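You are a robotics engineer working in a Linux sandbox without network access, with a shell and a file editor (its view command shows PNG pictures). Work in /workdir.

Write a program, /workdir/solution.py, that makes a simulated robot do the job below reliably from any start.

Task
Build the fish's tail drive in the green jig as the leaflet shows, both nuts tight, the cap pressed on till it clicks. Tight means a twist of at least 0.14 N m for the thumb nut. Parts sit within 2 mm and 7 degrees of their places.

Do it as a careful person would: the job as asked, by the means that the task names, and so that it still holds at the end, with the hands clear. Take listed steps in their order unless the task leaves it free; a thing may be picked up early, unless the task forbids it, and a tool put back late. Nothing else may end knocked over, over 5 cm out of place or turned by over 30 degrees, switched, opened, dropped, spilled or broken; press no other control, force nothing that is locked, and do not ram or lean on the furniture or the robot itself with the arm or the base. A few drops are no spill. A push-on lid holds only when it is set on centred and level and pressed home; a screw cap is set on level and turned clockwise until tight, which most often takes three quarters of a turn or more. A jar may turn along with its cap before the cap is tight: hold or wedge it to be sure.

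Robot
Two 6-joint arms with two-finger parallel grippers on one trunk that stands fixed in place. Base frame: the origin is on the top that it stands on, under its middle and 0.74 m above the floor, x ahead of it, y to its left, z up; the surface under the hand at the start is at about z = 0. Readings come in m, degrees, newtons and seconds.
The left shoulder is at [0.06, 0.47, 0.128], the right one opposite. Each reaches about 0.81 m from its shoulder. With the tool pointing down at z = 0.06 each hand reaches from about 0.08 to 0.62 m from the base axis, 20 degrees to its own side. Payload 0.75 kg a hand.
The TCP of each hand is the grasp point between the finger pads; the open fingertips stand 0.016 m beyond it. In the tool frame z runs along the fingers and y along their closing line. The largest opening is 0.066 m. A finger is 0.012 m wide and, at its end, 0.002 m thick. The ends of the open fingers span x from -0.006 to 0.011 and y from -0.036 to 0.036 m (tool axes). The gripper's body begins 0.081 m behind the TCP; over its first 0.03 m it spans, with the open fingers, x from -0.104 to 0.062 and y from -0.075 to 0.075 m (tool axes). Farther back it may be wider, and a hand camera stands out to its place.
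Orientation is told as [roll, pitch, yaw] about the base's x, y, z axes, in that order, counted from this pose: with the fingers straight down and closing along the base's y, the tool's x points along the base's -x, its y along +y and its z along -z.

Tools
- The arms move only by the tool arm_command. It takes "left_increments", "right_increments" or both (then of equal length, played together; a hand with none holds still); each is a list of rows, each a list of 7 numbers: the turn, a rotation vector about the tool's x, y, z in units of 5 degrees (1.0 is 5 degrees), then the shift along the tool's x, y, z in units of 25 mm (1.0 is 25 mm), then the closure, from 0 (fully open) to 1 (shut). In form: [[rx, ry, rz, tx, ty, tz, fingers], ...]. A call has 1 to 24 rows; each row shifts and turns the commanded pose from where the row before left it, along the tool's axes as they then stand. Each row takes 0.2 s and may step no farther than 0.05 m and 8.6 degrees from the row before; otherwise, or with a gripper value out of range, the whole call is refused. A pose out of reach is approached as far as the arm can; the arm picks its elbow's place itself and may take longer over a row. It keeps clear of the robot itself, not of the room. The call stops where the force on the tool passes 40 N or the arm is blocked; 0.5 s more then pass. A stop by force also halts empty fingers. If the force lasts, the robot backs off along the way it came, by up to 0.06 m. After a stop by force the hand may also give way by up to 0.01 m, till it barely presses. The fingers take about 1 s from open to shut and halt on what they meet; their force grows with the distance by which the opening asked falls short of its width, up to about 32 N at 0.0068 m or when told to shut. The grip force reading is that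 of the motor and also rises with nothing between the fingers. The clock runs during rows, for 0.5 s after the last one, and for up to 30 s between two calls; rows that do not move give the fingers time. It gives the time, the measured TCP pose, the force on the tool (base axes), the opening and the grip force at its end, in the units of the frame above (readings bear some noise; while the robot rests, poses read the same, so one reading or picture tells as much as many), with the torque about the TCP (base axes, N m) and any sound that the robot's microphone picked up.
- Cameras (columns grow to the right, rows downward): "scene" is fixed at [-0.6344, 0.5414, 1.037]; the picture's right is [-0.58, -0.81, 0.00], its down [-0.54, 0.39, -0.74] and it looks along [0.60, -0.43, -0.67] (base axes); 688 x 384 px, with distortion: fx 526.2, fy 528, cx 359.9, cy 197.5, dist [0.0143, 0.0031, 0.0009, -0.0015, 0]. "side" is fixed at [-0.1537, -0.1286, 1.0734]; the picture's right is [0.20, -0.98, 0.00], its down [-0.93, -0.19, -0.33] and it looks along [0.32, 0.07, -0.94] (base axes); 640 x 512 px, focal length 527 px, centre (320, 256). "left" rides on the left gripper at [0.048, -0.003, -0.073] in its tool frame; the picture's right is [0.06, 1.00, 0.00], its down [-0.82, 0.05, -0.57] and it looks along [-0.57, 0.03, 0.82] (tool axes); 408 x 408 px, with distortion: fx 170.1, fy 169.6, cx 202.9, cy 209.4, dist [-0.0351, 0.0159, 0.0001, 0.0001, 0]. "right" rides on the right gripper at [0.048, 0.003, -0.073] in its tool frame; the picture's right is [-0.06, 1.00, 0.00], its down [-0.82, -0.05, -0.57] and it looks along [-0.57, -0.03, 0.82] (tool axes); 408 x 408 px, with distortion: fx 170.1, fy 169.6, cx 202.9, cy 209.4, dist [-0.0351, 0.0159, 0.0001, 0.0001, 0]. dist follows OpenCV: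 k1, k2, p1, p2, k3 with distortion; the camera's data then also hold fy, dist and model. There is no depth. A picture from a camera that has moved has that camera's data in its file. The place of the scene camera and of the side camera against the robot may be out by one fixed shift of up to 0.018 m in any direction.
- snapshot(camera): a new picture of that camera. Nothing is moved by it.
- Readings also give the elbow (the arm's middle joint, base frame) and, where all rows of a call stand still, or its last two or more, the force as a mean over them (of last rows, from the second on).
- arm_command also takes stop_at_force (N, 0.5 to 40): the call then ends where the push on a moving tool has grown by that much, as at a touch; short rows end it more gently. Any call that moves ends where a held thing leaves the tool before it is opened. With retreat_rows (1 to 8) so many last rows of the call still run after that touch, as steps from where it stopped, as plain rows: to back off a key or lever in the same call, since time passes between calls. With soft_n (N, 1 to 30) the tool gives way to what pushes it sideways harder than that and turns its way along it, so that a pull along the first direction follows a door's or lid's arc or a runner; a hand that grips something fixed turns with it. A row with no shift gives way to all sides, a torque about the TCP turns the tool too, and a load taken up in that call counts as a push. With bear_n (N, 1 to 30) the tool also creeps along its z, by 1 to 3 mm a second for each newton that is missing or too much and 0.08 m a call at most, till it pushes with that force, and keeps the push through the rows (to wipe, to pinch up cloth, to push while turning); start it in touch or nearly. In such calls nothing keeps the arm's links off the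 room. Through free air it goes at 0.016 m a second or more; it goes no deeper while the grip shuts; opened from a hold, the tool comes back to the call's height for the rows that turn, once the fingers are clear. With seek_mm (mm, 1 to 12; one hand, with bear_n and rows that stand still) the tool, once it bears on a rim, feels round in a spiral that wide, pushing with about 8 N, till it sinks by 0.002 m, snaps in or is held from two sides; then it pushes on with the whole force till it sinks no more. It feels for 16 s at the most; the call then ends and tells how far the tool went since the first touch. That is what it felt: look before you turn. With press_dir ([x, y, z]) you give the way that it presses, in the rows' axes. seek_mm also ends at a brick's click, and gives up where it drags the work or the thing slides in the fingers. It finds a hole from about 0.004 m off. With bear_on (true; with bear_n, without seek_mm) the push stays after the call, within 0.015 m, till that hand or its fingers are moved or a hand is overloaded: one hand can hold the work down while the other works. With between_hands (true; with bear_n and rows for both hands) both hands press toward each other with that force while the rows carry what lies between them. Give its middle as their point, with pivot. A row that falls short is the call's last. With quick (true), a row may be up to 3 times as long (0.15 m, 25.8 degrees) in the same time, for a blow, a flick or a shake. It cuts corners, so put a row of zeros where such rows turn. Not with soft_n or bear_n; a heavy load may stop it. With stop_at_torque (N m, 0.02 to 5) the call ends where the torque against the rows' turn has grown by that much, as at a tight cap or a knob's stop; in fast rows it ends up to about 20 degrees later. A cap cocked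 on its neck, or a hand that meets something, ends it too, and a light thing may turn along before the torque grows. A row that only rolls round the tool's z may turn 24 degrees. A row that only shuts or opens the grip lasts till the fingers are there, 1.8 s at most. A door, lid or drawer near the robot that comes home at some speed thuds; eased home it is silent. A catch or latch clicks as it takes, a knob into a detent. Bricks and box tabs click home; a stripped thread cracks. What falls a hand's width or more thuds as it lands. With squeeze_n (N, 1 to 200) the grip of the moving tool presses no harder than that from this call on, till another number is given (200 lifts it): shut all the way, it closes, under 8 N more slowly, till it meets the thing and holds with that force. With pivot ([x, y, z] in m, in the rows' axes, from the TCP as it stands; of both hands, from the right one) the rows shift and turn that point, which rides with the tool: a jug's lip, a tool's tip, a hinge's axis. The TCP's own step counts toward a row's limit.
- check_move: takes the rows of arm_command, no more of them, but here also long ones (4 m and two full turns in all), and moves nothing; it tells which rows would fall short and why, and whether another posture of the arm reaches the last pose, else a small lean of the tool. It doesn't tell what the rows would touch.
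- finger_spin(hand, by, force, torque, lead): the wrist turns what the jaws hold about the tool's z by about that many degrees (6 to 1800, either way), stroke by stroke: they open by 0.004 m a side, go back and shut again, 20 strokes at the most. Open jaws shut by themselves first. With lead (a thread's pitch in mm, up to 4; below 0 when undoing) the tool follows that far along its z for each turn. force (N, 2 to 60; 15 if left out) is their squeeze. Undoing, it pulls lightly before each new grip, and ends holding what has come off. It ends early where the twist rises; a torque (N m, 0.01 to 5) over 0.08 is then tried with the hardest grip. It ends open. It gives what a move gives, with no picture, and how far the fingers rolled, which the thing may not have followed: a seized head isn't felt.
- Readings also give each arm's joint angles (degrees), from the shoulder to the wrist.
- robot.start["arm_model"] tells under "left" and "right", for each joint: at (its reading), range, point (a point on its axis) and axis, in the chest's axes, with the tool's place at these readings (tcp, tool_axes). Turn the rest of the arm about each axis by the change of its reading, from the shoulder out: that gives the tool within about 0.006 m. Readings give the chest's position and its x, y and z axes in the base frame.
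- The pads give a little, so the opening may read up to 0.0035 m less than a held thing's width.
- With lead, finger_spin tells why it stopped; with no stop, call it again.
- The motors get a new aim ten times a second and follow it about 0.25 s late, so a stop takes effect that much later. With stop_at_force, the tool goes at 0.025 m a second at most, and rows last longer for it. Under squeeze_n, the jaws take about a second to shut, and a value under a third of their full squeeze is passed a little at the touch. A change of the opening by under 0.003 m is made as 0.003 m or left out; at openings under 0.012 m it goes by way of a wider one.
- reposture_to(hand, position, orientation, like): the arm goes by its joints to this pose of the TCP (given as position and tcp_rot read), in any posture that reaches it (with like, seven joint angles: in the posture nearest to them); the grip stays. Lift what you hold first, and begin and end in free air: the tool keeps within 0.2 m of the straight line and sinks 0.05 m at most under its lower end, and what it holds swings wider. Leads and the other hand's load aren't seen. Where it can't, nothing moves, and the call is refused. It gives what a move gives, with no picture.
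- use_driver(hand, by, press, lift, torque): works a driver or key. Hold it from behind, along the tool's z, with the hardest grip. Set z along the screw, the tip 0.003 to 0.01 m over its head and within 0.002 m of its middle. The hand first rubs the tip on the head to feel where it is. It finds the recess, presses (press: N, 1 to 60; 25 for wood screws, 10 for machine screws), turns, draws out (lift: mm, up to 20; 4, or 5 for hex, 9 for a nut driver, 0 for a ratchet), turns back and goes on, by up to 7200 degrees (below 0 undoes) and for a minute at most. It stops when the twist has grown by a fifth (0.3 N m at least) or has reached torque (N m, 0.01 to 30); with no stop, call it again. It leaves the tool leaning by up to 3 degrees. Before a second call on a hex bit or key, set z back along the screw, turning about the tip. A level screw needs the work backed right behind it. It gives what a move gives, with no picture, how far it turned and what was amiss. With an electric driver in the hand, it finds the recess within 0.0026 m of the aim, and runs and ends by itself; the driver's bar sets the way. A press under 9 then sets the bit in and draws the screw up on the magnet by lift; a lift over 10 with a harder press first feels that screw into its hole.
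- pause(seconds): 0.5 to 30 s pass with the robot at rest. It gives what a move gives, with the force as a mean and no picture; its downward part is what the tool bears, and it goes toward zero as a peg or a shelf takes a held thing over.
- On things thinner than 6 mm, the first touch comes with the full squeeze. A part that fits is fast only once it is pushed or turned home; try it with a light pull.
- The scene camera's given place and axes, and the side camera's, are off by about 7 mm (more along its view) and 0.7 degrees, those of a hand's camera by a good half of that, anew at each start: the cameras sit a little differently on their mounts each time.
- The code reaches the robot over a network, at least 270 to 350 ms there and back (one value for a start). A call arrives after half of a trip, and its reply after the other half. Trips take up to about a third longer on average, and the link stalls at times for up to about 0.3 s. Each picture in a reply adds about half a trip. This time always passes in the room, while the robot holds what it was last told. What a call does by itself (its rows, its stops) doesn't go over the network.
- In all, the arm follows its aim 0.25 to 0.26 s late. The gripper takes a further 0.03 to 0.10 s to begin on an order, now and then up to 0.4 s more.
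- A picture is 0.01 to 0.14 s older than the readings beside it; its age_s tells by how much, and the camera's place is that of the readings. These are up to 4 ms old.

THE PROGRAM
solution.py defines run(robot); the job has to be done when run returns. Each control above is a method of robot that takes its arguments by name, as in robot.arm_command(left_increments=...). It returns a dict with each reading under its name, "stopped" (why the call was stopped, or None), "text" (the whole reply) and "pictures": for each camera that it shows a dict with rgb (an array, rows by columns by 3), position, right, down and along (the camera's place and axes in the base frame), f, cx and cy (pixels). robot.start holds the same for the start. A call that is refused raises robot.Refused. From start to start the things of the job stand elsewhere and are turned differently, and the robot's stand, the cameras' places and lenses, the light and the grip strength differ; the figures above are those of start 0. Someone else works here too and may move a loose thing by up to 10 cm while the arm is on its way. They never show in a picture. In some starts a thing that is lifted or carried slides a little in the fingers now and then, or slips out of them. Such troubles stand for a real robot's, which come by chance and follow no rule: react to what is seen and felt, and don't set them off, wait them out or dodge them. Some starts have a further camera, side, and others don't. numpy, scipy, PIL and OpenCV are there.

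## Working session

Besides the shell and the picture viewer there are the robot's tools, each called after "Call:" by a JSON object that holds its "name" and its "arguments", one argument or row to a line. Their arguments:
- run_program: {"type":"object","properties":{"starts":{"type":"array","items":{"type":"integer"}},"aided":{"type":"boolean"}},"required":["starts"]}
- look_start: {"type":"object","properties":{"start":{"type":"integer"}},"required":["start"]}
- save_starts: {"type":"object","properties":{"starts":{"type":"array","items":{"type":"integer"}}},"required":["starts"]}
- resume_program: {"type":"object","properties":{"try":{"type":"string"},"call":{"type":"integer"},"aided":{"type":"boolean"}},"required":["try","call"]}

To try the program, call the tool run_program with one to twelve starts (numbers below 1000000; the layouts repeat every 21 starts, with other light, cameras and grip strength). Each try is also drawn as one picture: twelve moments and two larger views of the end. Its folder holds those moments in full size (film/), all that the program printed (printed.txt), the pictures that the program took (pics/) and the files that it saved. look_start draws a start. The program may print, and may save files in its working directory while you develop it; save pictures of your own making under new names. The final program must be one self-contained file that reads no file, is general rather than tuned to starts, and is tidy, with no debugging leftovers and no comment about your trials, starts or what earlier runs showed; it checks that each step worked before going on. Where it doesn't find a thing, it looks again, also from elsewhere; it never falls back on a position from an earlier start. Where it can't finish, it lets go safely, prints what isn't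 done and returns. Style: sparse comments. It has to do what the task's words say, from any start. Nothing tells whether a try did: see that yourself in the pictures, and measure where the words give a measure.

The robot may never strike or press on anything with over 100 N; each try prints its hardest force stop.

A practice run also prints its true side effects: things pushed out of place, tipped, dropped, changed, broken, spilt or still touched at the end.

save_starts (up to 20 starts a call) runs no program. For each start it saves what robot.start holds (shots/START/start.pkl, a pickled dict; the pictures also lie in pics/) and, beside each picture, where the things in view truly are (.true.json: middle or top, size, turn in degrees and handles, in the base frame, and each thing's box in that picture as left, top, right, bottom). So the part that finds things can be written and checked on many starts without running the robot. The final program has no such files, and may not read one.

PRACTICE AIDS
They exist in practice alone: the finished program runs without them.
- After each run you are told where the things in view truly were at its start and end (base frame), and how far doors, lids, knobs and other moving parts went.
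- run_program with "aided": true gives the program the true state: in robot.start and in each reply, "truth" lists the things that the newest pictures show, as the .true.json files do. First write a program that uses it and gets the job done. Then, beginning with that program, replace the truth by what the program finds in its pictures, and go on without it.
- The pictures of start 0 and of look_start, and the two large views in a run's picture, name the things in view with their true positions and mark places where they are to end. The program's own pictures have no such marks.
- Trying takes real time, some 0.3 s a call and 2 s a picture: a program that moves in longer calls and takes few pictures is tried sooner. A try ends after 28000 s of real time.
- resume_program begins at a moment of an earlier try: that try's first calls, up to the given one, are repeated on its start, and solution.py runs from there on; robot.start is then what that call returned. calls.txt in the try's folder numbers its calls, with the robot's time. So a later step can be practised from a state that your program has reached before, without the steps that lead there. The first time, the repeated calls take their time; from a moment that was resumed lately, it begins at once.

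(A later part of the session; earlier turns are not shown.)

```bash
cd /workdir; cat src/g_arm.py src/h_sight.py
```

```text
# ---------------------------------------------------------------- arms

OPEN = 66 * MM
TIP = 15.8 * MM
# Spread of an arm's errors: joint offsets, joint sag for each N m, and the tool's pose on the wrist.
ARM_ERRORS = np.r_[np.array([1.5, 1.5, 1.5, 3, 3, 3, 0.001, 0.1, 0.2, 0.7, 0.7, 0.001]) * DEG,
                   np.array([0.5, 0.4, 1.0]) * MM, np.full(3, 0.2 * DEG)]


class Trouble(Exception):
    """A step did not work out."""


class Arm:
    """Tracks the pose an arm was told to hold, and the pose at which its tool truly is."""

    def __init__(self, rig, hand):
        self.rig, self.hand = rig, hand
        start = rig.robot.start
        self.chain = Chain(start['arm_model'][hand], start['chest position'])
        self.errors = np.zeros(18)
        self.take(start)
        self.mount, self.blur, self.table = inv(self.read) @ View(start['pictures'][hand]).given, 0.8, None
        self.closure, self.load, self.width, self.tours = 1 - min(self.gap / OPEN, 1), None, 0.0, 0
        self.lose_aim()

    def take(self, reply):
        angles = Rotation.from_euler('xyz', reply[self.hand + '_tcp_rot'], degrees=True)
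        self.read = pose(angles.as_matrix() @ DOWN, reply[self.hand + '_position'])
        q = np.array(reply[self.hand + '_joint angles'])[JOINTS] * DEG
        exact = self.chain.refine(self.read, q)
        self.q = exact if exact is not None and np.abs(exact - q).max() < DEG else q
        self.gap = reply[self.hand + '_finger_gap']
        self.force = np.array(reply[self.hand + '_ft_force'])
        self.twist = reply[self.hand + '_moment'][2]

    def true(self, q, errors=None):
        errors = self.errors if errors is None else errors
        return self.chain.tool(q + errors[:6] + errors[6:12] * self.chain.torques(q)) @ twist(errors[12:])

    @property
    def tool(self):
        return self.true(self.q)

    def joints(self, goal, near=None):
        """The readings at which the tool truly has that pose, or None."""
        goal = goal @ inv(twist(self.errors[12:]))
        q = self.chain.solve(goal) if near is None else self.chain.refine(goal, near + self.errors[:6])
        if q is None:
            return None
        q = q - self.errors[:6] - self.errors[6:12] * self.chain.torques(q)
        if near is None:
            q[5] = wrap(q[5])
        return q if self.chain.allows(q) else None

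    def lag(self, q, direction):
        """How far each joint's aim leads its reading when it moves that way, or is best left at rest (0)."""
        load = self.chain.torques(q)[1]
        middle = np.array([0, -0.12 - 0.125 * load, -0.45, 0, 0, 0]) * DEG
        width = np.array([0.14, 0.15 + 0.08 * abs(load), 0.42, 0.18, 0.22, 0.25]) * DEG
        return middle + direction * width

    def lose_aim(self):
        measured = 'now the measured one' in (self.rig.reply.get('stopped') or '')
        self.aim_q = self.q + self.lag(self.q, 0) * (not measured)
        self.aim, self.synced = self.chain.tool(self.aim_q), False

    def sync(self):
        """Makes the aim known again by setting it to where the arm rests."""
        if not self.synced:
            self.aim_q = self.q + self.lag(self.q, 0)
            self.aim = self.chain.tool(self.aim_q)
            angles = Rotation.from_matrix(self.aim[:3, :3] @ DOWN).as_euler('xyz', degrees=True)
            self.rig.call('reposture_to', hand=self.hand, position=self.aim[:3, 3].tolist(),
                          orientation=angles.tolist(), like=np.insert(self.q / DEG, 2, 0).tolist())
            self.synced = True

    def rows(self, aims):
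        rows, last = [], self.aim
        for q in aims:
            T = self.chain.tool(q)
            step = untwist(inv(last) @ T)
            rows.append([*(step[3:] / (5 * DEG)).tolist(), *(step[:3] / 0.025).tolist(), float(self.closure)])
            last = T
        return rows

    def send(self, aims, **options):
        """One row for each set of joint aims."""
        for first in range(0, len(aims), 24):
            batch = aims[first:first + 24]
            reply = self.rig.call('arm_command', **{self.hand + '_increments': self.rows(batch)}, **options)
            fault = reply['stopped'] or next((key for key in reply if 'out of reach' in key), None)
            if fault:
                self.lose_aim()
                raise Trouble(f'the {self.hand} arm stopped: {fault}')
            self.aim_q, self.aim = batch[-1], self.chain.tool(batch[-1])

    def paced(self, aims, speed):
        """Rows along joint aims that start and end gently."""
        aims = np.array([self.aim_q, *aims])
        aims = np.concatenate([np.linspace(a, b, int(np.abs(b - a).max() / (4 * DEG)) + 2)[:-1]
                               for a, b in zip(aims, aims[1:])] + [aims[-1:]])
        tools = [self.chain.tool(q) for q in aims]
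        steps = [untwist(inv(a) @ b) for a, b in zip(tools, tools[1:])]
        times = np.cumsum([0] + [max(norm(s[:3]) / (0.2 * speed), norm(s[3:]) / (7.5 * DEG), 1e-9) for s in steps])
        count = int(np.ceil(times[-1])) + (2 if times[-1] > 1 else 0)
        paces = np.minimum(np.minimum(np.arange(count) + 1, count - np.arange(count)) * 0.36, 1)
        at = np.cumsum(paces) / paces.sum() * times[-1]
        return list(np.stack([np.interp(at, times, column) for column in aims.T], 1))

    def follow(self, path, speed=0.15, free=True):
        """Moves through joint readings, leading each joint by its play, and comes to rest."""
        aims, last = [], self.q
        for q in path:
            aims.append(q + self.lag(q, np.clip((q - last) / (0.1 * DEG), -1, 1)))
            last = q
        first = self.q + self.lag(self.q, np.clip((path[0] - self.q) / (0.3 * DEG), -1, 1))
        self.send([first] + self.paced([first] + aims, speed) + [aims[-1], last + self.lag(last, 0)])
        # The aim wanders a little with every call; in free air the readings tell where to.
        drift = self.read[:3, 3] - self.chain.tool(last)[:3, 3]
        if free and norm(drift) < 4 * MM:
            q = self.chain.refine(shift(*drift / 2) @ self.aim, self.aim_q)
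            if q is not None:
                self.aim_q, self.aim = q, self.chain.tool(q)

    def through(self, goals, speed=0.06, free=True):
        """Moves in straight lines through the poses."""
        here, q, path = self.tool, self.q, []
        for goal in goals:
            step = np.r_[goal[:3, 3] - here[:3, 3], turn_vector(goal[:3, :3] @ here[:3, :3].T)]
            count = int(max(norm(step[:3]) / 0.015, norm(step[3:]) / (5 * DEG))) + 1
            for part in np.arange(1, count + 1) / count:
                q = self.joints(pose(turn(step[3:] * part) @ here[:3, :3], here[:3, 3] + step[:3] * part), q)
                if q is None:
                    raise Trouble(f'out of the {self.hand} arm\'s reach')
                path.append(q)
            here = goal
        self.follow(path, speed, free)

    def straight(self, goal, speed=0.06, free=True):
        self.through([goal], speed, free)

    def dither(self, goals):
        """Goes to each of some nearby poses in turn."""
        aims, last = [self.aim_q], self.q
        for goal in goals:
            q = self.joints(goal, last)
            if q is not None:
                aim = q + self.lag(q, np.clip((q - last) / (0.1 * DEG), -1, 1))
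                aims += [*np.linspace(aims[-1], aim, int(np.abs(aim - aims[-1]).sum() / (8 * DEG)) + 2)[1:], aim]
                last = q
        self.send(aims[1:] + [last + self.lag(last, 0)])

    @property
    def rolled(self):
        return self.chain.clockwise * self.aim_q[5]

    def roll(self, angle, step, **options):
        """Turns the wrist alone, clockwise; tells whether it got there."""
        count = int(np.ceil(abs(angle) / step))
        rows = [[0, 0, float(angle / count / (5 * DEG)), 0, 0, 0, self.closure]] * count
        if self.rig.call('arm_command', **{self.hand + '_increments': rows}, **options)['stopped']:
            self.lose_aim()
            return False
        self.aim_q = self.aim_q + [0, 0, 0, 0, 0, self.chain.clockwise * angle]
        self.aim = self.chain.tool(self.aim_q)
        return True

    def feel(self, **options):
        """Leaves it to the robot to press straight down."""
        rows, way = [[0] * 6 + [self.closure]] * 3, (-self.read[2, :3]).tolist()
        self.rig.call('arm_command', **{self.hand + '_increments': rows}, press_dir=way, **options)
        self.lose_aim()
        self.sync()

    def reaches(self, goal):
        """Whether the robot will let the tool come down to that pose."""
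        q = self.joints(goal)
        if q is None:
            return False
        path = [point for point in (self.joints(shift(z=z) @ goal, q) for z in (0.06, 0.03)) if point is not None] + [q]
        rows = self.rows([*np.linspace(self.aim_q, path[0], 5)[1:4], *path])
        text = self.rig.ask('check_move', **{self.hand + '_increments': rows})['text']
        return not any(f'row {k}:' in text for k in (4, 5, 6))

    def miss(self, goal, point=(0, 0, TIP)):
        """The shift of a point of the tool, and the turn, that are still to go."""
        here = self.tool
        return np.r_[apply(goal, point) - apply(here, point), turn_vector(goal[:3, :3] @ here[:3, :3].T)]

    @property
    def holds(self):
        return max(self.width - 4.5 * MM, 1.2 * MM) < self.gap < self.width + 1.5 * MM

    def set_gap(self, gap, **options):
        self.closure = float(np.clip(1 - gap / OPEN, 0, 1))
        self.send([self.aim_q] * 2, **options)


class Rig:
    """The robot's two arms."""

    def __init__(self, robot):
        self.robot, self.reply, self.heard = robot, robot.start, ''
        self.arms = [Arm(self, hand) for hand in ('left', 'right')]

    def ask(self, control, **arguments):
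        try:
            return getattr(self.robot, control)(**arguments)
        except self.robot.Refused as refusal:
            raise Trouble(f'{control} was refused: {refusal}') from None

    def call(self, control, **arguments):
        self.reply = self.ask(control, **arguments)
        for arm in self.arms:
            arm.take(self.reply)
        self.heard += str(self.reply.get('heard') or '')
        return self.reply

    @property
    def clicked(self):
        return 'snap' in self.heard or 'click' in self.heard

    def other(self, arm):
        return self.arms[arm is self.arms[0]]


# ---------------------------------------------------------------- sight

def doubt(across, height, tilt, yaw):
    return np.array([across * MM, across * MM, height * MM, tilt * DEG, tilt * DEG, yaw * DEG])


class Body:
    """Meshes that move as one. Its pose is in the base frame, in the body that it sits on, or in the hand.

    One picture tells depth badly, so a fit may also take it for nearer or farther than it is, by about `depth`.
    """

    def __init__(self, members, pose, sigma=None, held=False, on=None, depth=1.2 * MM):
        self.members = members if isinstance(members, list) else [(members, np.eye(4))]
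        self.pose, self.sigma, self.held, self.on, self.depth = pose, sigma, held, on, depth


def look(arm):
    view = View(arm.rig.ask('snapshot', camera=arm.hand)['pictures'][arm.hand])
    view.arm, view.q, view.gap = arm, arm.q, arm.gap
    return register(view)


def register(view):
    """Gives the view what is known by now of its arm and camera."""
    arm = view.arm
    view.tool = arm.true(view.q)
    view.pose, view.blur = view.tool @ arm.mount, arm.blur
    if arm.table is not getattr(view, 'table', None):
        view.table, view.maps = arm.table, {}
    quads = np.concatenate([apply(T, mesh.faces) for mesh, T in zip(FINGERS, finger_poses(arm.mount, view.gap))])
    index, _ = raster(view, quads, (0, 0, view.w, view.h), 1)
    view.free = cv2.erode((index == 0).astype(np.float32), np.ones((5, 5), np.uint8))
    return view


def finger_poses(mount, gap):
    return [inv(mount) @ shift(y=side * gap / 2) for side in (1, -1)]


class FingerShot(Shot):
    """The fingers, as seen by a camera that sits a little off its given place."""

    def __init__(self, view):
        super().__init__(view, FINGERS, 2, (0, 130, view.w, 270))

    def mount(self, x):
        return shift(*x[:3]) @ self.view.arm.mount @ pose(turn(x[3:]))

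    def poses(self, x):
        return finger_poses(self.mount(x), self.view.gap)


def calibrate_camera(arm, views):
    """Finds how the camera sits, and how sharp it is, from the fingers in its pictures."""
    def likeness(x):
        return np.mean([match.share(0) + match.share(1) for match in (shot.match(x) for shot in shots)])

    shots, sigma = [FingerShot(view) for view in views], doubt(3, 5, 0.35, 0.35)
    x = max((fit([shot], sigma, None, (16, 11, 7, 4, 2))[0] for shot in shots), key=likeness)
    x = fit(shots, sigma, x, (2, 1))[0]
    scores = {}
    for blur in (0.5, 0.75, 1.0, 1.3, 1.7):
        for view in views:
            view.blur = blur
        scores[blur] = likeness(x)
    arm.mount, arm.blur = shots[0].mount(x), max(scores, key=scores.get)


class Sighting(Shot):
    """Fits bodies, and the tool's own small error, to a view. Only the first `framed` bodies set the window."""

    def __init__(self, view, bodies, framed=1, tool=doubt(0.7, 0.7, 0.2, 0.2), coarse=(), scales=(2, 1), start=None):
        self.bodies, self.firsts = bodies, np.cumsum([0] + [len(body.members) for body in bodies])
        super().__init__(view, [mesh for body in bodies for mesh, _ in body.members] + FINGERS, self.firsts[framed])
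        loose = [body for body in bodies if body.sigma is not None]
        self.slots = [7 + 7 * loose.index(body) if body in loose else None for body in bodies]
        spreads = [tool, [1.5 * MM]] + [s for body in loose for s in (body.sigma, [body.depth])]
        self.prior = block_diag(*(s if np.ndim(s) == 2 else np.diag(np.square(s)) for s in spreads))
        self.x, self.H = np.zeros(len(self.prior)), None
        if start is not None:
            self.x[7:13] = untwist(inv(bodies[0].pose) @ start)
        if coarse:
            self.view = painted(view, self.meshes[:self.framed])
            self.refine(coarse)
            self.view = view
        self.refine(scales)

    def refine(self, scales):
        self.x, self.H = fit([self], self.prior, self.x, scales)

    def placed(self, k, x=None):
        x = self.x if x is None else x
        body, slot = self.bodies[k], self.slots[k]
        T = body.pose @ twist(x[slot:slot + 6]) if slot else body.pose.copy()
        return self.placed(self.bodies.index(body.on), x) @ T if body.on else T

    def poses(self, x):
        mount = self.view.arm.mount
        eyes = inv(self.view.tool @ twist(x[:6]) @ mount), inv(mount)
        frames = [eyes[body.held] @ self.placed(k, x) for k, body in enumerate(self.bodies)]
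        for T, slot in zip(frames, self.slots):
            if slot:
                T[:3, 3] *= 1 + x[slot + 6] / norm(T[:3, 3])
        return [T @ local for T, body in zip(frames, self.bodies) for _, local in body.members] \
            + finger_poses(mount, self.view.gap + x[6])

    def seen(self, k=0):
        """The body's pose as this arm would have it from here."""
        return self.view.tool @ inv(self.view.tool @ twist(self.x[:6])) @ self.placed(k)

    def share(self, k=0):
        return self.last.share(self.firsts[k]) if self.last else 0.0

    def coloured(self):
        """How much of the first body shows the paints that it should have."""
        if not self.last:
            return 0.0
        (x0, y0, w, h), fine, paints = self.last.window, self.last.fine, self.meshes[0].paints
        index, found = self.last.index[fine // 2::fine, fine // 2::fine], [[0.0]]
        for paint in set(paints.tolist()) & set(PAINTS):
            inside = np.isin(index, np.flatnonzero(paints == paint) + 1)
            found.append(paint_map(self.view, paint)[y0:y0 + h, x0:x0 + w][inside] > 0)
        return np.concatenate(found).mean()

    def tool_weight(self):
        """Whitens the error of the tool's pose as the picture alone tells it."""
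        H = self.H + block_diag(np.zeros((6, 6)), np.linalg.inv(self.prior[6:, 6:]))
        H = H[:6, :6] - H[:6, 6:] @ np.linalg.solve(H[6:, 6:], H[6:, :6])
        spread = np.linalg.inv(H / 4 + np.diag(doubt(50, 50, 10, 10) ** -2.0)) + np.diag(doubt(0.2, 0.2, 0.06, 0.06) ** 2)
        return np.linalg.inv(np.linalg.cholesky(spread))


def coarse_scales(view, body):
    mesh = body.members[0][0]
    where = (view.tool @ body.pose if body.held else body.pose)[:3, 3]
    size = norm(mesh.high - mesh.low) * view.f / norm(view.pose[:3, 3] - where)
    return sorted({int(np.clip(size / parts, 2, 12)) for parts in (18, 36)}, reverse=True)


class Calibration:
    """The arms' errors and the jig's pose, from all sightings of the jig."""

    def __init__(self, arms, jig):
        self.arms, self.first, self.jig = arms, jig, jig
        self.x, self.records = np.zeros(3 + 18 * len(arms)), {}
        self.sigma = np.r_[0.05, 0.05, 0.3, np.tile(ARM_ERRORS, len(arms))]
        self.spread = np.diag(self.sigma ** 2)

    def add(self, sighting, jig):
        """Takes a sighting in which the jig was held fixed at that pose."""
        view = sighting.view
        self.records[view.arm.hand, view.q.tobytes()] = \
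            view.arm, view.q, inv(jig) @ view.tool @ twist(sighting.x[:6]), sighting.tool_weight()

    def slots(self, arm):
        return np.r_[:3, 3 + 18 * self.arms.index(arm) + np.arange(18)]

    def in_jig(self, arm, q, x):
        return inv(self.first @ flat(x[0], x[1], 0, x[2])) @ arm.true(q, x[3:])

    def solve(self, rounds=3):
        for _ in range(rounds):
            H, g = np.diag(self.sigma ** -2.0), -self.x / self.sigma ** 2
            for arm, q, T, weight in self.records.values():
                slots = self.slots(arm)
                r, J = jacobian(lambda x: weight @ untwist(inv(T) @ self.in_jig(arm, q, x)), self.x[slots])
                trust = 1 / (1 + r @ r / 12)
                H[np.ix_(slots, slots)] += trust * J.T @ J
                g[slots] -= trust * J.T @ r
            self.spread = np.linalg.inv(H)
            self.x = self.x + self.spread @ g
        self.jig = self.first @ flat(self.x[0], self.x[1], 0, self.x[2])
        for arm in self.arms:
            arm.errors = self.x[self.slots(arm)[3:]]

    def tool_doubt(self, arm, q):
        """How far the tool may be from where it is reckoned, against the jig."""
        slots = self.slots(arm)
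        T = self.in_jig(arm, q, self.x[slots])
        J = jacobian(lambda x: untwist(inv(T) @ self.in_jig(arm, q, x)), self.x[slots])[1]
        return np.hypot(np.sqrt(np.diag(J @ self.spread[np.ix_(slots, slots)] @ J.T)), doubt(0.4, 0.4, 0.15, 0.15))


def blobs(view, paint, height):
    """Outlines on a level at that height of the patches of one paint."""
    mask = (paint_map(view, paint) * view.free > 0.5).astype(np.uint8)
    labels = cv2.connectedComponents(cv2.morphologyEx(mask, cv2.MORPH_CLOSE, np.ones((3, 3), np.uint8)))[1]
    v, u = np.nonzero(labels)
    rays = view.rays(u, v)
    fall = -rays[:, 2] / np.linalg.norm(rays, axis=1)
    depth = (view.pose[2, 3] - height) / np.maximum(-rays[:, 2], 1e-3)
    spots, areas = view.pose[:2, 3] + rays[:, :2] * depth[:, None], (depth / view.f) ** 2 / np.maximum(-rays[:, 2], 1e-3)
    order = np.argsort(labels[v, u], kind='stable')
    for k in np.split(order, np.flatnonzero(np.diff(labels[v, u][order])) + 1):
        if len(k) >= 4 and fall[k].mean() > 0.5:
            yield spots[k], areas[k].sum()


def visible(view, body):
    """The part of a body that lies in the picture and is not hidden by the fingers."""
    local = apply(inv(view.pose) @ body.pose, body.members[0][0].cloud)
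    u, v = view.project(local).round().clip(-1, 9999).astype(int).T
    inside = (local[:, 2] > 0.02) & (u >= 0) & (v >= 0) & (u < view.w) & (v < view.h)
    return view.free[v[inside], u[inside]].sum() / len(local)
```

```bash
cd /workdir; cat src/i_space.py src/j_survey.py src/k_find.py
```

```text
# ---------------------------------------------------------------- free space

FLOOR = 0.068
# Rails, hand camera, rear bracket and wrist, as corners in the tool frame.
HAND = [(-32, -77, -112, 32, 77, -79), (25, -15, -100, 63, 15, -62), (-106, -28, -170, -20, 28, -92),
        (-35, -35, -230, 35, 35, -110)]
FINGER = [(-4.5, 0, 8, 10, 5, 16), (-8, 0, -2, 12, 9.5, 8), (-13, 0, -16, 15, 16, -2), (-21, 0, -38, 19, 26, -16),
          (-26, 4, -84, 28, 26, -38)]


def box_distance(points, low, high):
    outside = np.maximum(np.maximum(low[:, None] - points, points - high[:, None]), 0)
    return np.sqrt((outside ** 2).sum(2).min()) if len(points) else 1.0


def line_distance(points, a, b):
    along = np.clip((points - a) @ (b - a) / ((b - a) @ (b - a)), 0, 1)
    return np.sqrt(((points - a - along[:, None] * (b - a)) ** 2).sum(1).min())


class Space:
    """Clearance of one arm, with its jaws at some gap and what they hold, from a cloud of obstacles."""

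    def __init__(self, arm, clouds, gap, load=None):
        self.arm, self.load = arm, load
        other = arm.rig.other(arm)
        T, _, joints = other.chain.links(other.q)
        limbs = [np.linspace(a, b, 12) for a, b in zip(joints[1:], [*joints[2:], T[:3, 3]])]
        self.limbs = np.concatenate(limbs)
        self.points = np.concatenate(clouds)
        off_base = np.linalg.norm(self.points[:, :2] - arm.chain.base[:2], axis=1) > 0.08
        self.tall = self.points[(self.points[:, 2] > 0.08) & off_base]
        fingers = np.array(FINGER) * MM + np.array([0, 1, 0, 0, 1, 0]) * gap / 2
        boxes = np.concatenate([np.array(HAND) * MM, fingers, fingers[:, [0, 4, 2, 3, 1, 5]] * [1, -1, 1, 1, -1, 1]])
        self.low, self.high = boxes[:, :3], boxes[:, 3:]

    def alone(self):
        """The same with empty jaws, once the other arm is out of the way."""
        self.limbs, self.load = self.limbs[:1], None
        return self

    def clearance(self, q):
        T, _, joints = self.arm.chain.links(q + self.arm.errors[:6])
        local = apply(inv(T), self.points)
        near = local[(np.abs(local[:, :2]) < 0.16).all(1) & (local[:, 2] < 0.06)]
        gaps = [box_distance(near, self.low, self.high),
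                box_distance(apply(inv(T), self.limbs), self.low, self.high) - 0.11,
                line_distance(self.tall, joints[1], joints[2]) - 0.055,
                line_distance(self.tall, joints[2], joints[4]) - 0.035]
        if self.load:
            mesh, grip = self.load
            gaps.append(box_distance(apply(inv(grip), local), mesh.low[None], mesh.high[None]))
        return min(gaps)

    def lowest(self, T):
        ends = [apply(T, [[0, 0.04, TIP], [0, -0.04, TIP]])]
        if self.load:
            ends.append(apply(T @ self.load[1], self.load[0].points))
        return np.concatenate(ends)[:, 2].min()

    def passable(self, q0, q1, margin, floor):
        count = int(np.abs((q1 - q0) * [0.5, 0.5, 0.4, 0.2, 0.2, 0.12]).sum() / 0.015) + 1
        parts = (np.arange(count) + 1) / count
        return all(self.clearance(q) > margin and self.lowest(self.arm.true(q)) > floor
                   for q in (q0 + (q1 - q0) * part for part in parts[np.argsort(parts * 7.3 % 1)]))

    def route(self, q0, q1, margin=0.02):
        """Joint readings that lead from q0 to q1 round the obstacles, or None."""
        margin = min(margin, 0.85 * self.clearance(q0), 0.85 * self.clearance(q1))
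        floor = min(FLOOR, *(self.lowest(self.arm.true(q)) for q in (q0, q1))) - 0.006
        if self.passable(q0, q1, margin, floor):
            return [q1]
        weight = np.array([0.5, 0.4, 0.3, 0.2, 0.2, 0.06])
        random = np.random.default_rng(0)
        trees = [([q0], [-1]), ([q1], [-1])]
        for attempt in range(700):
            q = self.waypoint(q0, q1, random, min(1.0, 0.25 + attempt / 150))
            if q is None or self.clearance(q) < margin:
                continue
            joined = []
            for nodes, parents in trees:
                order = np.argsort([norm((q - node) * weight) for node in nodes])
                parent = next((k for k in order[:3] if self.passable(nodes[k], q, margin, floor)), None)
                if parent is not None:
                    nodes.append(q)
                    parents.append(parent)
                    joined.append(len(nodes) - 1)
            if len(joined) == 2:
                halves = []
                for (nodes, parents), k in zip(trees, joined):
                    halves.append([])
                    while k >= 0:
                        halves[-1].append(nodes[k])
                        k = parents[k]
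                return self.shortened(halves[0][::-1] + halves[1][1:], margin, floor)
        return None

    def waypoint(self, q0, q1, random, stray):
        part = random.choice([0.0, 1.0, random.random(), random.random()])
        q = q0 + (q1 - q0) * part
        q[5] += random.normal() * stray
        T = self.arm.true(q)
        place = T[:3, 3] + np.r_[random.normal(size=2) * 0.1 * stray, random.random() * 0.25 * stray ** 0.5]
        q = self.arm.joints(pointing_down(place, heading(T)), q)
        return q if q is not None and place[2] < 0.32 and q[2] > 0.2 and q[4] > 0.3 else None

    def shortened(self, path, margin, floor):
        kept = [0]
        while kept[-1] < len(path) - 1:
            kept.append(next(k for k in range(len(path) - 1, kept[-1], -1)
                             if k == kept[-1] + 1 or self.passable(path[kept[-1]], path[k], margin, floor)))
        return [path[k] for k in kept[1:]]

    def above(self, T):
        """That pose, lifted to the height for travel."""
        options = [shift(z=max(FLOOR - self.lowest(T), 0) + rise) @ T for rise in np.arange(0, 0.1, 0.01)]
        readings = [self.arm.joints(option) for option in options]
        gaps = np.array([-1 if q is None else min(self.clearance(q), 0.022) for q in readings])
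        return options[np.argmax(gaps > gaps.max() - 0.002)]

    def rise(self):
        arm = self.arm
        over = self.above(arm.tool)
        if over[2, 3] > arm.tool[2, 3] + 0.008:
            arm.straight(over)
        arm.sync()

    def go(self, goal, speed=0.15):
        """Up, across and down to a pose."""
        arm = self.arm
        over = self.above(goal)
        q1 = arm.joints(over)
        if q1 is None:
            raise Trouble(f'out of the {arm.hand} arm\'s reach')
        self.rise()
        path = self.route(arm.q, q1)
        if path is None:
            raise Trouble(f'no way for the {arm.hand} arm')
        for q in path:
            arm.follow([q], speed)
        if over[2, 3] > goal[2, 3] + MM:
            arm.straight(goal)


# ---------------------------------------------------------------- survey

# Places and headings, for the left arm, from which its half of the table is looked at.
STATIONS = [(0.22, 0.39, -90), (0.31, 0.30, -20), (0.22, 0.24, -90), (0.09, 0.22, -175), (0.20, 0.10, -110),
            (0.28, 0.12, 20)]
HIGH = 0.24


def kind(name):
    return name.split()[0]


class Table:
    """Knows where things are, and moves the arms among them."""

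    def __init__(self, robot):
        self.rig = Rig(robot)
        self.arms = self.rig.arms
        self.things = {'post': np.eye(4), **{f'foot {arm.hand}': shift(*arm.chain.base[:2]) for arm in self.arms}}
        self.views, self.calibration, self.area = [], None, None

    def side(self, arm):
        return np.sign(arm.chain.base[1])

    def clouds(self, without):
        return [apply(T, MESH[kind(name)].cloud) for name, T in self.things.items() if name not in without]

    def space(self, arm, gap=None, without=()):
        name, grip = arm.load or (None, None)
        load = name and (MESH[kind(name)], grip)
        return Space(arm, self.clouds([name, *without]), arm.gap if gap is None else gap, load)

    def park(self, arm):
        home = pointing_down(arm.chain.base + [0.2, 0, 0.13], 0)
        if norm(arm.tool[:3, 3] - home[:3, 3]) > 0.03:
            self.space(arm).go(home, 0.2)

    def use(self, arm):
        self.park(self.rig.other(arm))
        return arm

    def tour(self, arm):
        """Looks over the arm's half of the table, each time from other places."""
        stations, views = np.array(STATIONS), []
        for x, y, yaw in stations + (np.roll(stations, -1, 0) - stations) * (0.4 * arm.tours % 1):
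            goal = pointing_down((x, self.side(arm) * y, HIGH), self.side(arm) * yaw * DEG)
            q, space = arm.joints(goal), self.space(arm)
            if q is not None and space.clearance(q) > 0.015:
                space.go(goal, 0.2)
                views.append(look(arm))
        arm.tours += 1
        self.views += views
        return views

    def find_jig(self, view):
        mesh, best = MESH['jig'], None
        for spots, area in blobs(view, 'green', 0.01):
            if 0.005 < area < 0.025 and norm(spots.mean(0)) < 0.36:
                long = np.linalg.eigh(np.cov(spots.T))[1][:, 1]
                guess = flat(*spots.mean(0), 0, np.arctan2(long[1], long[0]))
                sighting = self.sight_jig(view, search(view, mesh, guess, 0.03, 60 * DEG)[0][1], doubt(15, 15, 3, 3))
                if sighting and (not best or sighting.share() > best.share()):
                    best = sighting
        return best

    def sight_jig(self, view, T, sigma):
        body = Body(MESH['jig'], T)
        if visible(view, body) < 0.45:
            return None
        sighting = Sighting(view, [body], tool=sigma, coarse=coarse_scales(view, body), scales=(3, 2, 1))
        return sighting if sighting.share() > 0.5 else None

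    def calibrate_by(self, view):
        """Adds a view of the empty jig to the calibration."""
        known = self.calibration
        sigma = known and known.tool_doubt(view.arm, view.q)
        if known and norm(sigma[3:]) < 1.5 * DEG:
            sighting = self.sight_jig(register(view), known.jig, 3 * sigma)
        else:
            sighting = self.find_jig(register(view))
        if sighting:
            jig = sighting.bodies[0].pose
            self.calibration = known = known or Calibration(self.arms, jig)
            known.add(sighting, jig @ flat(0, 0, 0, np.pi * (abs(wrap(yaw_of(jig) - yaw_of(known.jig))) > np.pi / 2)))
            known.solve()
            self.things['jig'] = known.jig
        return sighting

    def survey(self):
        for arm in self.arms:
            arm.sync()
            out = arm.tool[:2, 3] - arm.chain.base[:2]
            place = arm.chain.base[:2] + out * min(1, 0.45 / norm(out))
            self.space(arm).go(pointing_down((*place, HIGH), heading(arm.tool)))
        for arm in self.arms[::-1]:
            views = self.tour(self.use(arm))
            calibrate_camera(arm, views[:4])
            arm.table = table_tone([register(view) for view in views])
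            for view in views[::-1]:
                self.calibrate_by(view)
        if not self.calibration:
            raise Trouble('the jig is nowhere to be seen')

    def circle_jig(self, arm):
        """Close looks at the jig with the wrist turned many ways."""
        jig = self.things['jig'][:3, 3]
        toward = np.arctan2(*(jig - arm.chain.base)[1::-1])
        for angle, z in ((-140, 0.15), (-70, 0.11), (0, 0.14), (70, 0.11), (140, 0.15)):
            yaw = toward + angle * DEG
            goal = pointing_down(jig + spin(yaw) @ [0.01, 0, z], yaw)
            q, space = arm.joints(goal), self.space(arm)
            if q is not None and space.clearance(q) > 0.025:
                space.go(goal)
                self.views.append(look(arm))
                self.calibrate_by(self.views[-1])


# ---------------------------------------------------------------- finding things

CELL = 0.008
GRID = np.stack(np.meshgrid(np.arange(-0.45, 0.75, CELL), np.arange(-0.7, 0.7, CELL)), -1)
# Paint, height and area (mm) of its patch, the turn that leaves the part alike, and the least score; big ones first.
SIGNS = dict(chassis=('grey', 6, 8000, 360, 0.47), bridge=('grey', 16, 4000, 360, 0.42),
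             arm=('white', 7, 1600, 180, 0.55), middle=('blue', 5, 800, 0, 0.42), crown=('white', 5, 620, 0, 0.58),
             sector=('red', 8, 520, 360, 0.45), motor=('red', 9, 90, 360, 0.28), cap=('blue', 8, 210, 0, 0.5),
             nut=('brass', 10, 400, 0, 0.24))
SUPPORTS = dict(bridge='rest', fin='stand')
LOOSE = ['fin', 'chassis', 'bridge', 'arm', 'middle', 'crown', 'sector', 'motor', 'cap', 'nut 1', 'nut 2']


def printed_paper(view):
    light = tones(view.rgb)[..., 2]
    ink = smooth(np.abs(light - smooth(light, 2)) * view.free, 6)
    return paint_map(view, 'white') * np.minimum(ink / 0.025, 1)


def level_share(views, image_of, z):
    """For each cell of a level, the mean of what the views show there."""
    points = np.dstack([GRID, np.full(GRID.shape[:2], z)])
    found, seen = 0, 0.25
    for view in views:
        local = apply(inv(view.pose), points)
        lookup = np.where(local[..., 2:] > 0.03, view.project(local), -9).clip(-9, 9999).astype(np.float32)
        weight = np.minimum(1, 0.4 / np.linalg.norm(local, axis=2)) ** 3
        found += weight * cv2.remap(smooth(image_of(view), 1.5) * view.free, lookup, None, cv2.INTER_LINEAR)
        seen += weight * cv2.remap(view.free, lookup, None, cv2.INTER_LINEAR)
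    return found / seen


def best_stand(layers):
    """Score and pose at which points, given as (map, points) for some levels, gather the most."""
    best = (-9.0, None)
    for yaw in np.arange(0, np.pi, 3 * DEG):
        total = 0
        for image, points in layers:
            cells = np.round(points @ spin(yaw)[:2, :2].T / CELL).astype(int)
            n = np.abs(cells).max()
            kernel = np.zeros((2 * n + 1, 2 * n + 1), np.float32)
            np.add.at(kernel, (cells[:, 1] + n, cells[:, 0] + n), 1 / len(points))
            total = total + cv2.filter2D(image.astype(np.float32), -1, kernel, borderType=cv2.BORDER_CONSTANT)
        _, score, _, (u, v) = cv2.minMaxLoc(total)
        best = max(best, (score, flat(*GRID[v, u], 0, yaw)), key=lambda t: t[0])
    return best


def find_leaflet(views):
    def rows(y):
        return np.array([(x, k * y) for x in np.linspace(-0.2, 0.2, 21) for k in (-1, 1)])

    def bare(view):
        return paint_map(view, 'table')

    layers = [((level_share(views, printed_paper, z) - 2 * level_share(views, bare, z)) / 5, rows(0.096 - 0.362 * z))
              for z in (0.01, 0.05, 0.1, 0.16, 0.22)]
    return best_stand(layers + [(level_share(views, bare, 0), rows(0.106))])


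def find_fin(views):
    layers = [(level_share(views, lambda view: paint_map(view, 'orange'), z + 0.012) / 6,
               np.c_[np.linspace(-1, 1, 15) * (0.027 + 0.42 * z), np.zeros(15)]) for z in np.arange(0.04, 0.15, 0.02)]
    score, T = best_stand(layers)
    return score, shift(z=0.012) @ T


def masked(view, bodies):
    """The view without the places where these bodies, each a (mesh, pose), show."""
    quads = np.concatenate([apply(inv(view.pose) @ T, mesh.faces) for mesh, T in bodies])
    clear = (raster(view, quads, (0, 0, view.w, view.h), 1)[0] == 0).astype(np.float32)
    view = copy.copy(view)
    view.free = view.free * cv2.erode(clear, np.ones((3, 3), np.uint8))
    return view


def candidates(views, name):
    """Places on the table where that part seems to lie, as (score, pose), the likeliest first."""
    paint, height, usual, sweep, least = SIGNS[name]
    mesh, seeds = MESH[name], []
    size = norm(mesh.high[:2] - mesh.low[:2])
    for view in views:
        for spots, area in blobs(view, paint, height * MM):
            spot = spots.mean(0)
            if 0.25 < area / (usual * MM * MM) < 3.5 and -0.2 < spot[0] < 0.65 and abs(spot[1]) < 0.7:
                seeds.append((norm(np.r_[spot, 0] - view.pose[:3, 3]), spot, view))
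    found = []
    for _, spot, view in sorted(seeds, key=lambda seed: seed[0]):
        if all(norm(T[:2, 3] - spot) > 0.012 + size / 4 or score < least for score, T in found):
            guess = flat(*spot, 0.012 * (name in SUPPORTS), 0)
            score, T = search(view, mesh, guess, 0.008 + size / 3, sweep * DEG)[0]
            if score > 0.9 * least:
                found.append(confirm(views, name, T))
    return sorted((place for place in found if place[0] > least), key=lambda t: -t[0])


def confirm(views, name, T):
    """Mean score and pose of a part in the views that show that place best."""
    mesh, sweep = MESH[name], min(SIGNS[name][3], 24) * DEG
    weights = [max(visible(view, Body(mesh, T)) - 0.4, 0) * (0.3 / norm(view.pose[:3, 3] - T[:3, 3])) ** 3
               for view in views]
    votes = [(weights[k], *search(views[k], mesh, T, 0.012, sweep)[0])
             for k in np.argsort(weights)[::-1][:4] if weights[k] > 0.05]
    if not votes:
        return 0.0, T
    score = sum(weight * score for weight, score, _ in votes) / (sum(vote[0] for vote in votes) + 0.05)
    return score, max(votes, key=lambda vote: vote[0] * vote[1] ** 3)[2]


class Finder(Table):
    """Finds the leaflet and the parts."""

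    def cleared(self, views, name):
        """The views without the other things that are known."""
        bodies = [(MESH[kind(other)], T) for other, T in self.things.items() if other not in (name, SUPPORTS.get(name))]
        return [masked(register(view), bodies) for view in views]

    def find(self, name, views):
        views = self.cleared(views, name)
        if name == 'leaflet':
            found = [place for place in [find_leaflet(views)] if place[0] > 0.6]
        elif name == 'fin':
            found = [place for place in [find_fin(views)] if place[0] > 0.25]
        else:
            found = candidates(views, kind(name))
        twins = [T for other, T in self.things.items() if other != name and kind(other) == kind(name)]
        for _, T in found:
            if all(norm(T[:2, 3] - twin[:2, 3]) > 0.018 for twin in twins):
                self.things[name] = T
                if SUPPORTS.get(name) not in self.things:
                    self.note(name, T)
                return True
        return False

    def support(self, name):
        """What a loose part stands on, unless that is the table."""
        return SUPPORTS.get(name) if name in self.things and self.things[name][2, 3] > 0.006 else None

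    def note(self, name, T):
        self.things[name] = T
        if self.support(name):
            self.things[SUPPORTS[name]] = flat(*T[:2, 3], 0, yaw_of(T))

    def take_stock(self):
        self.survey()
        for name in ('leaflet', 'fin'):
            self.find(name, self.views)
        if 'leaflet' not in self.things:
            raise Trouble('the leaflet is nowhere to be seen')
        for arm in self.arms:
            self.circle_jig(self.use(arm))
        self.things.pop('stand', None)
        for name in LOOSE:
            self.find(name, self.views)
        # Only between the things that stand on it is the table known to be.
        self.area = Delaunay([T[:2, 3] for T in self.things.values()])
```

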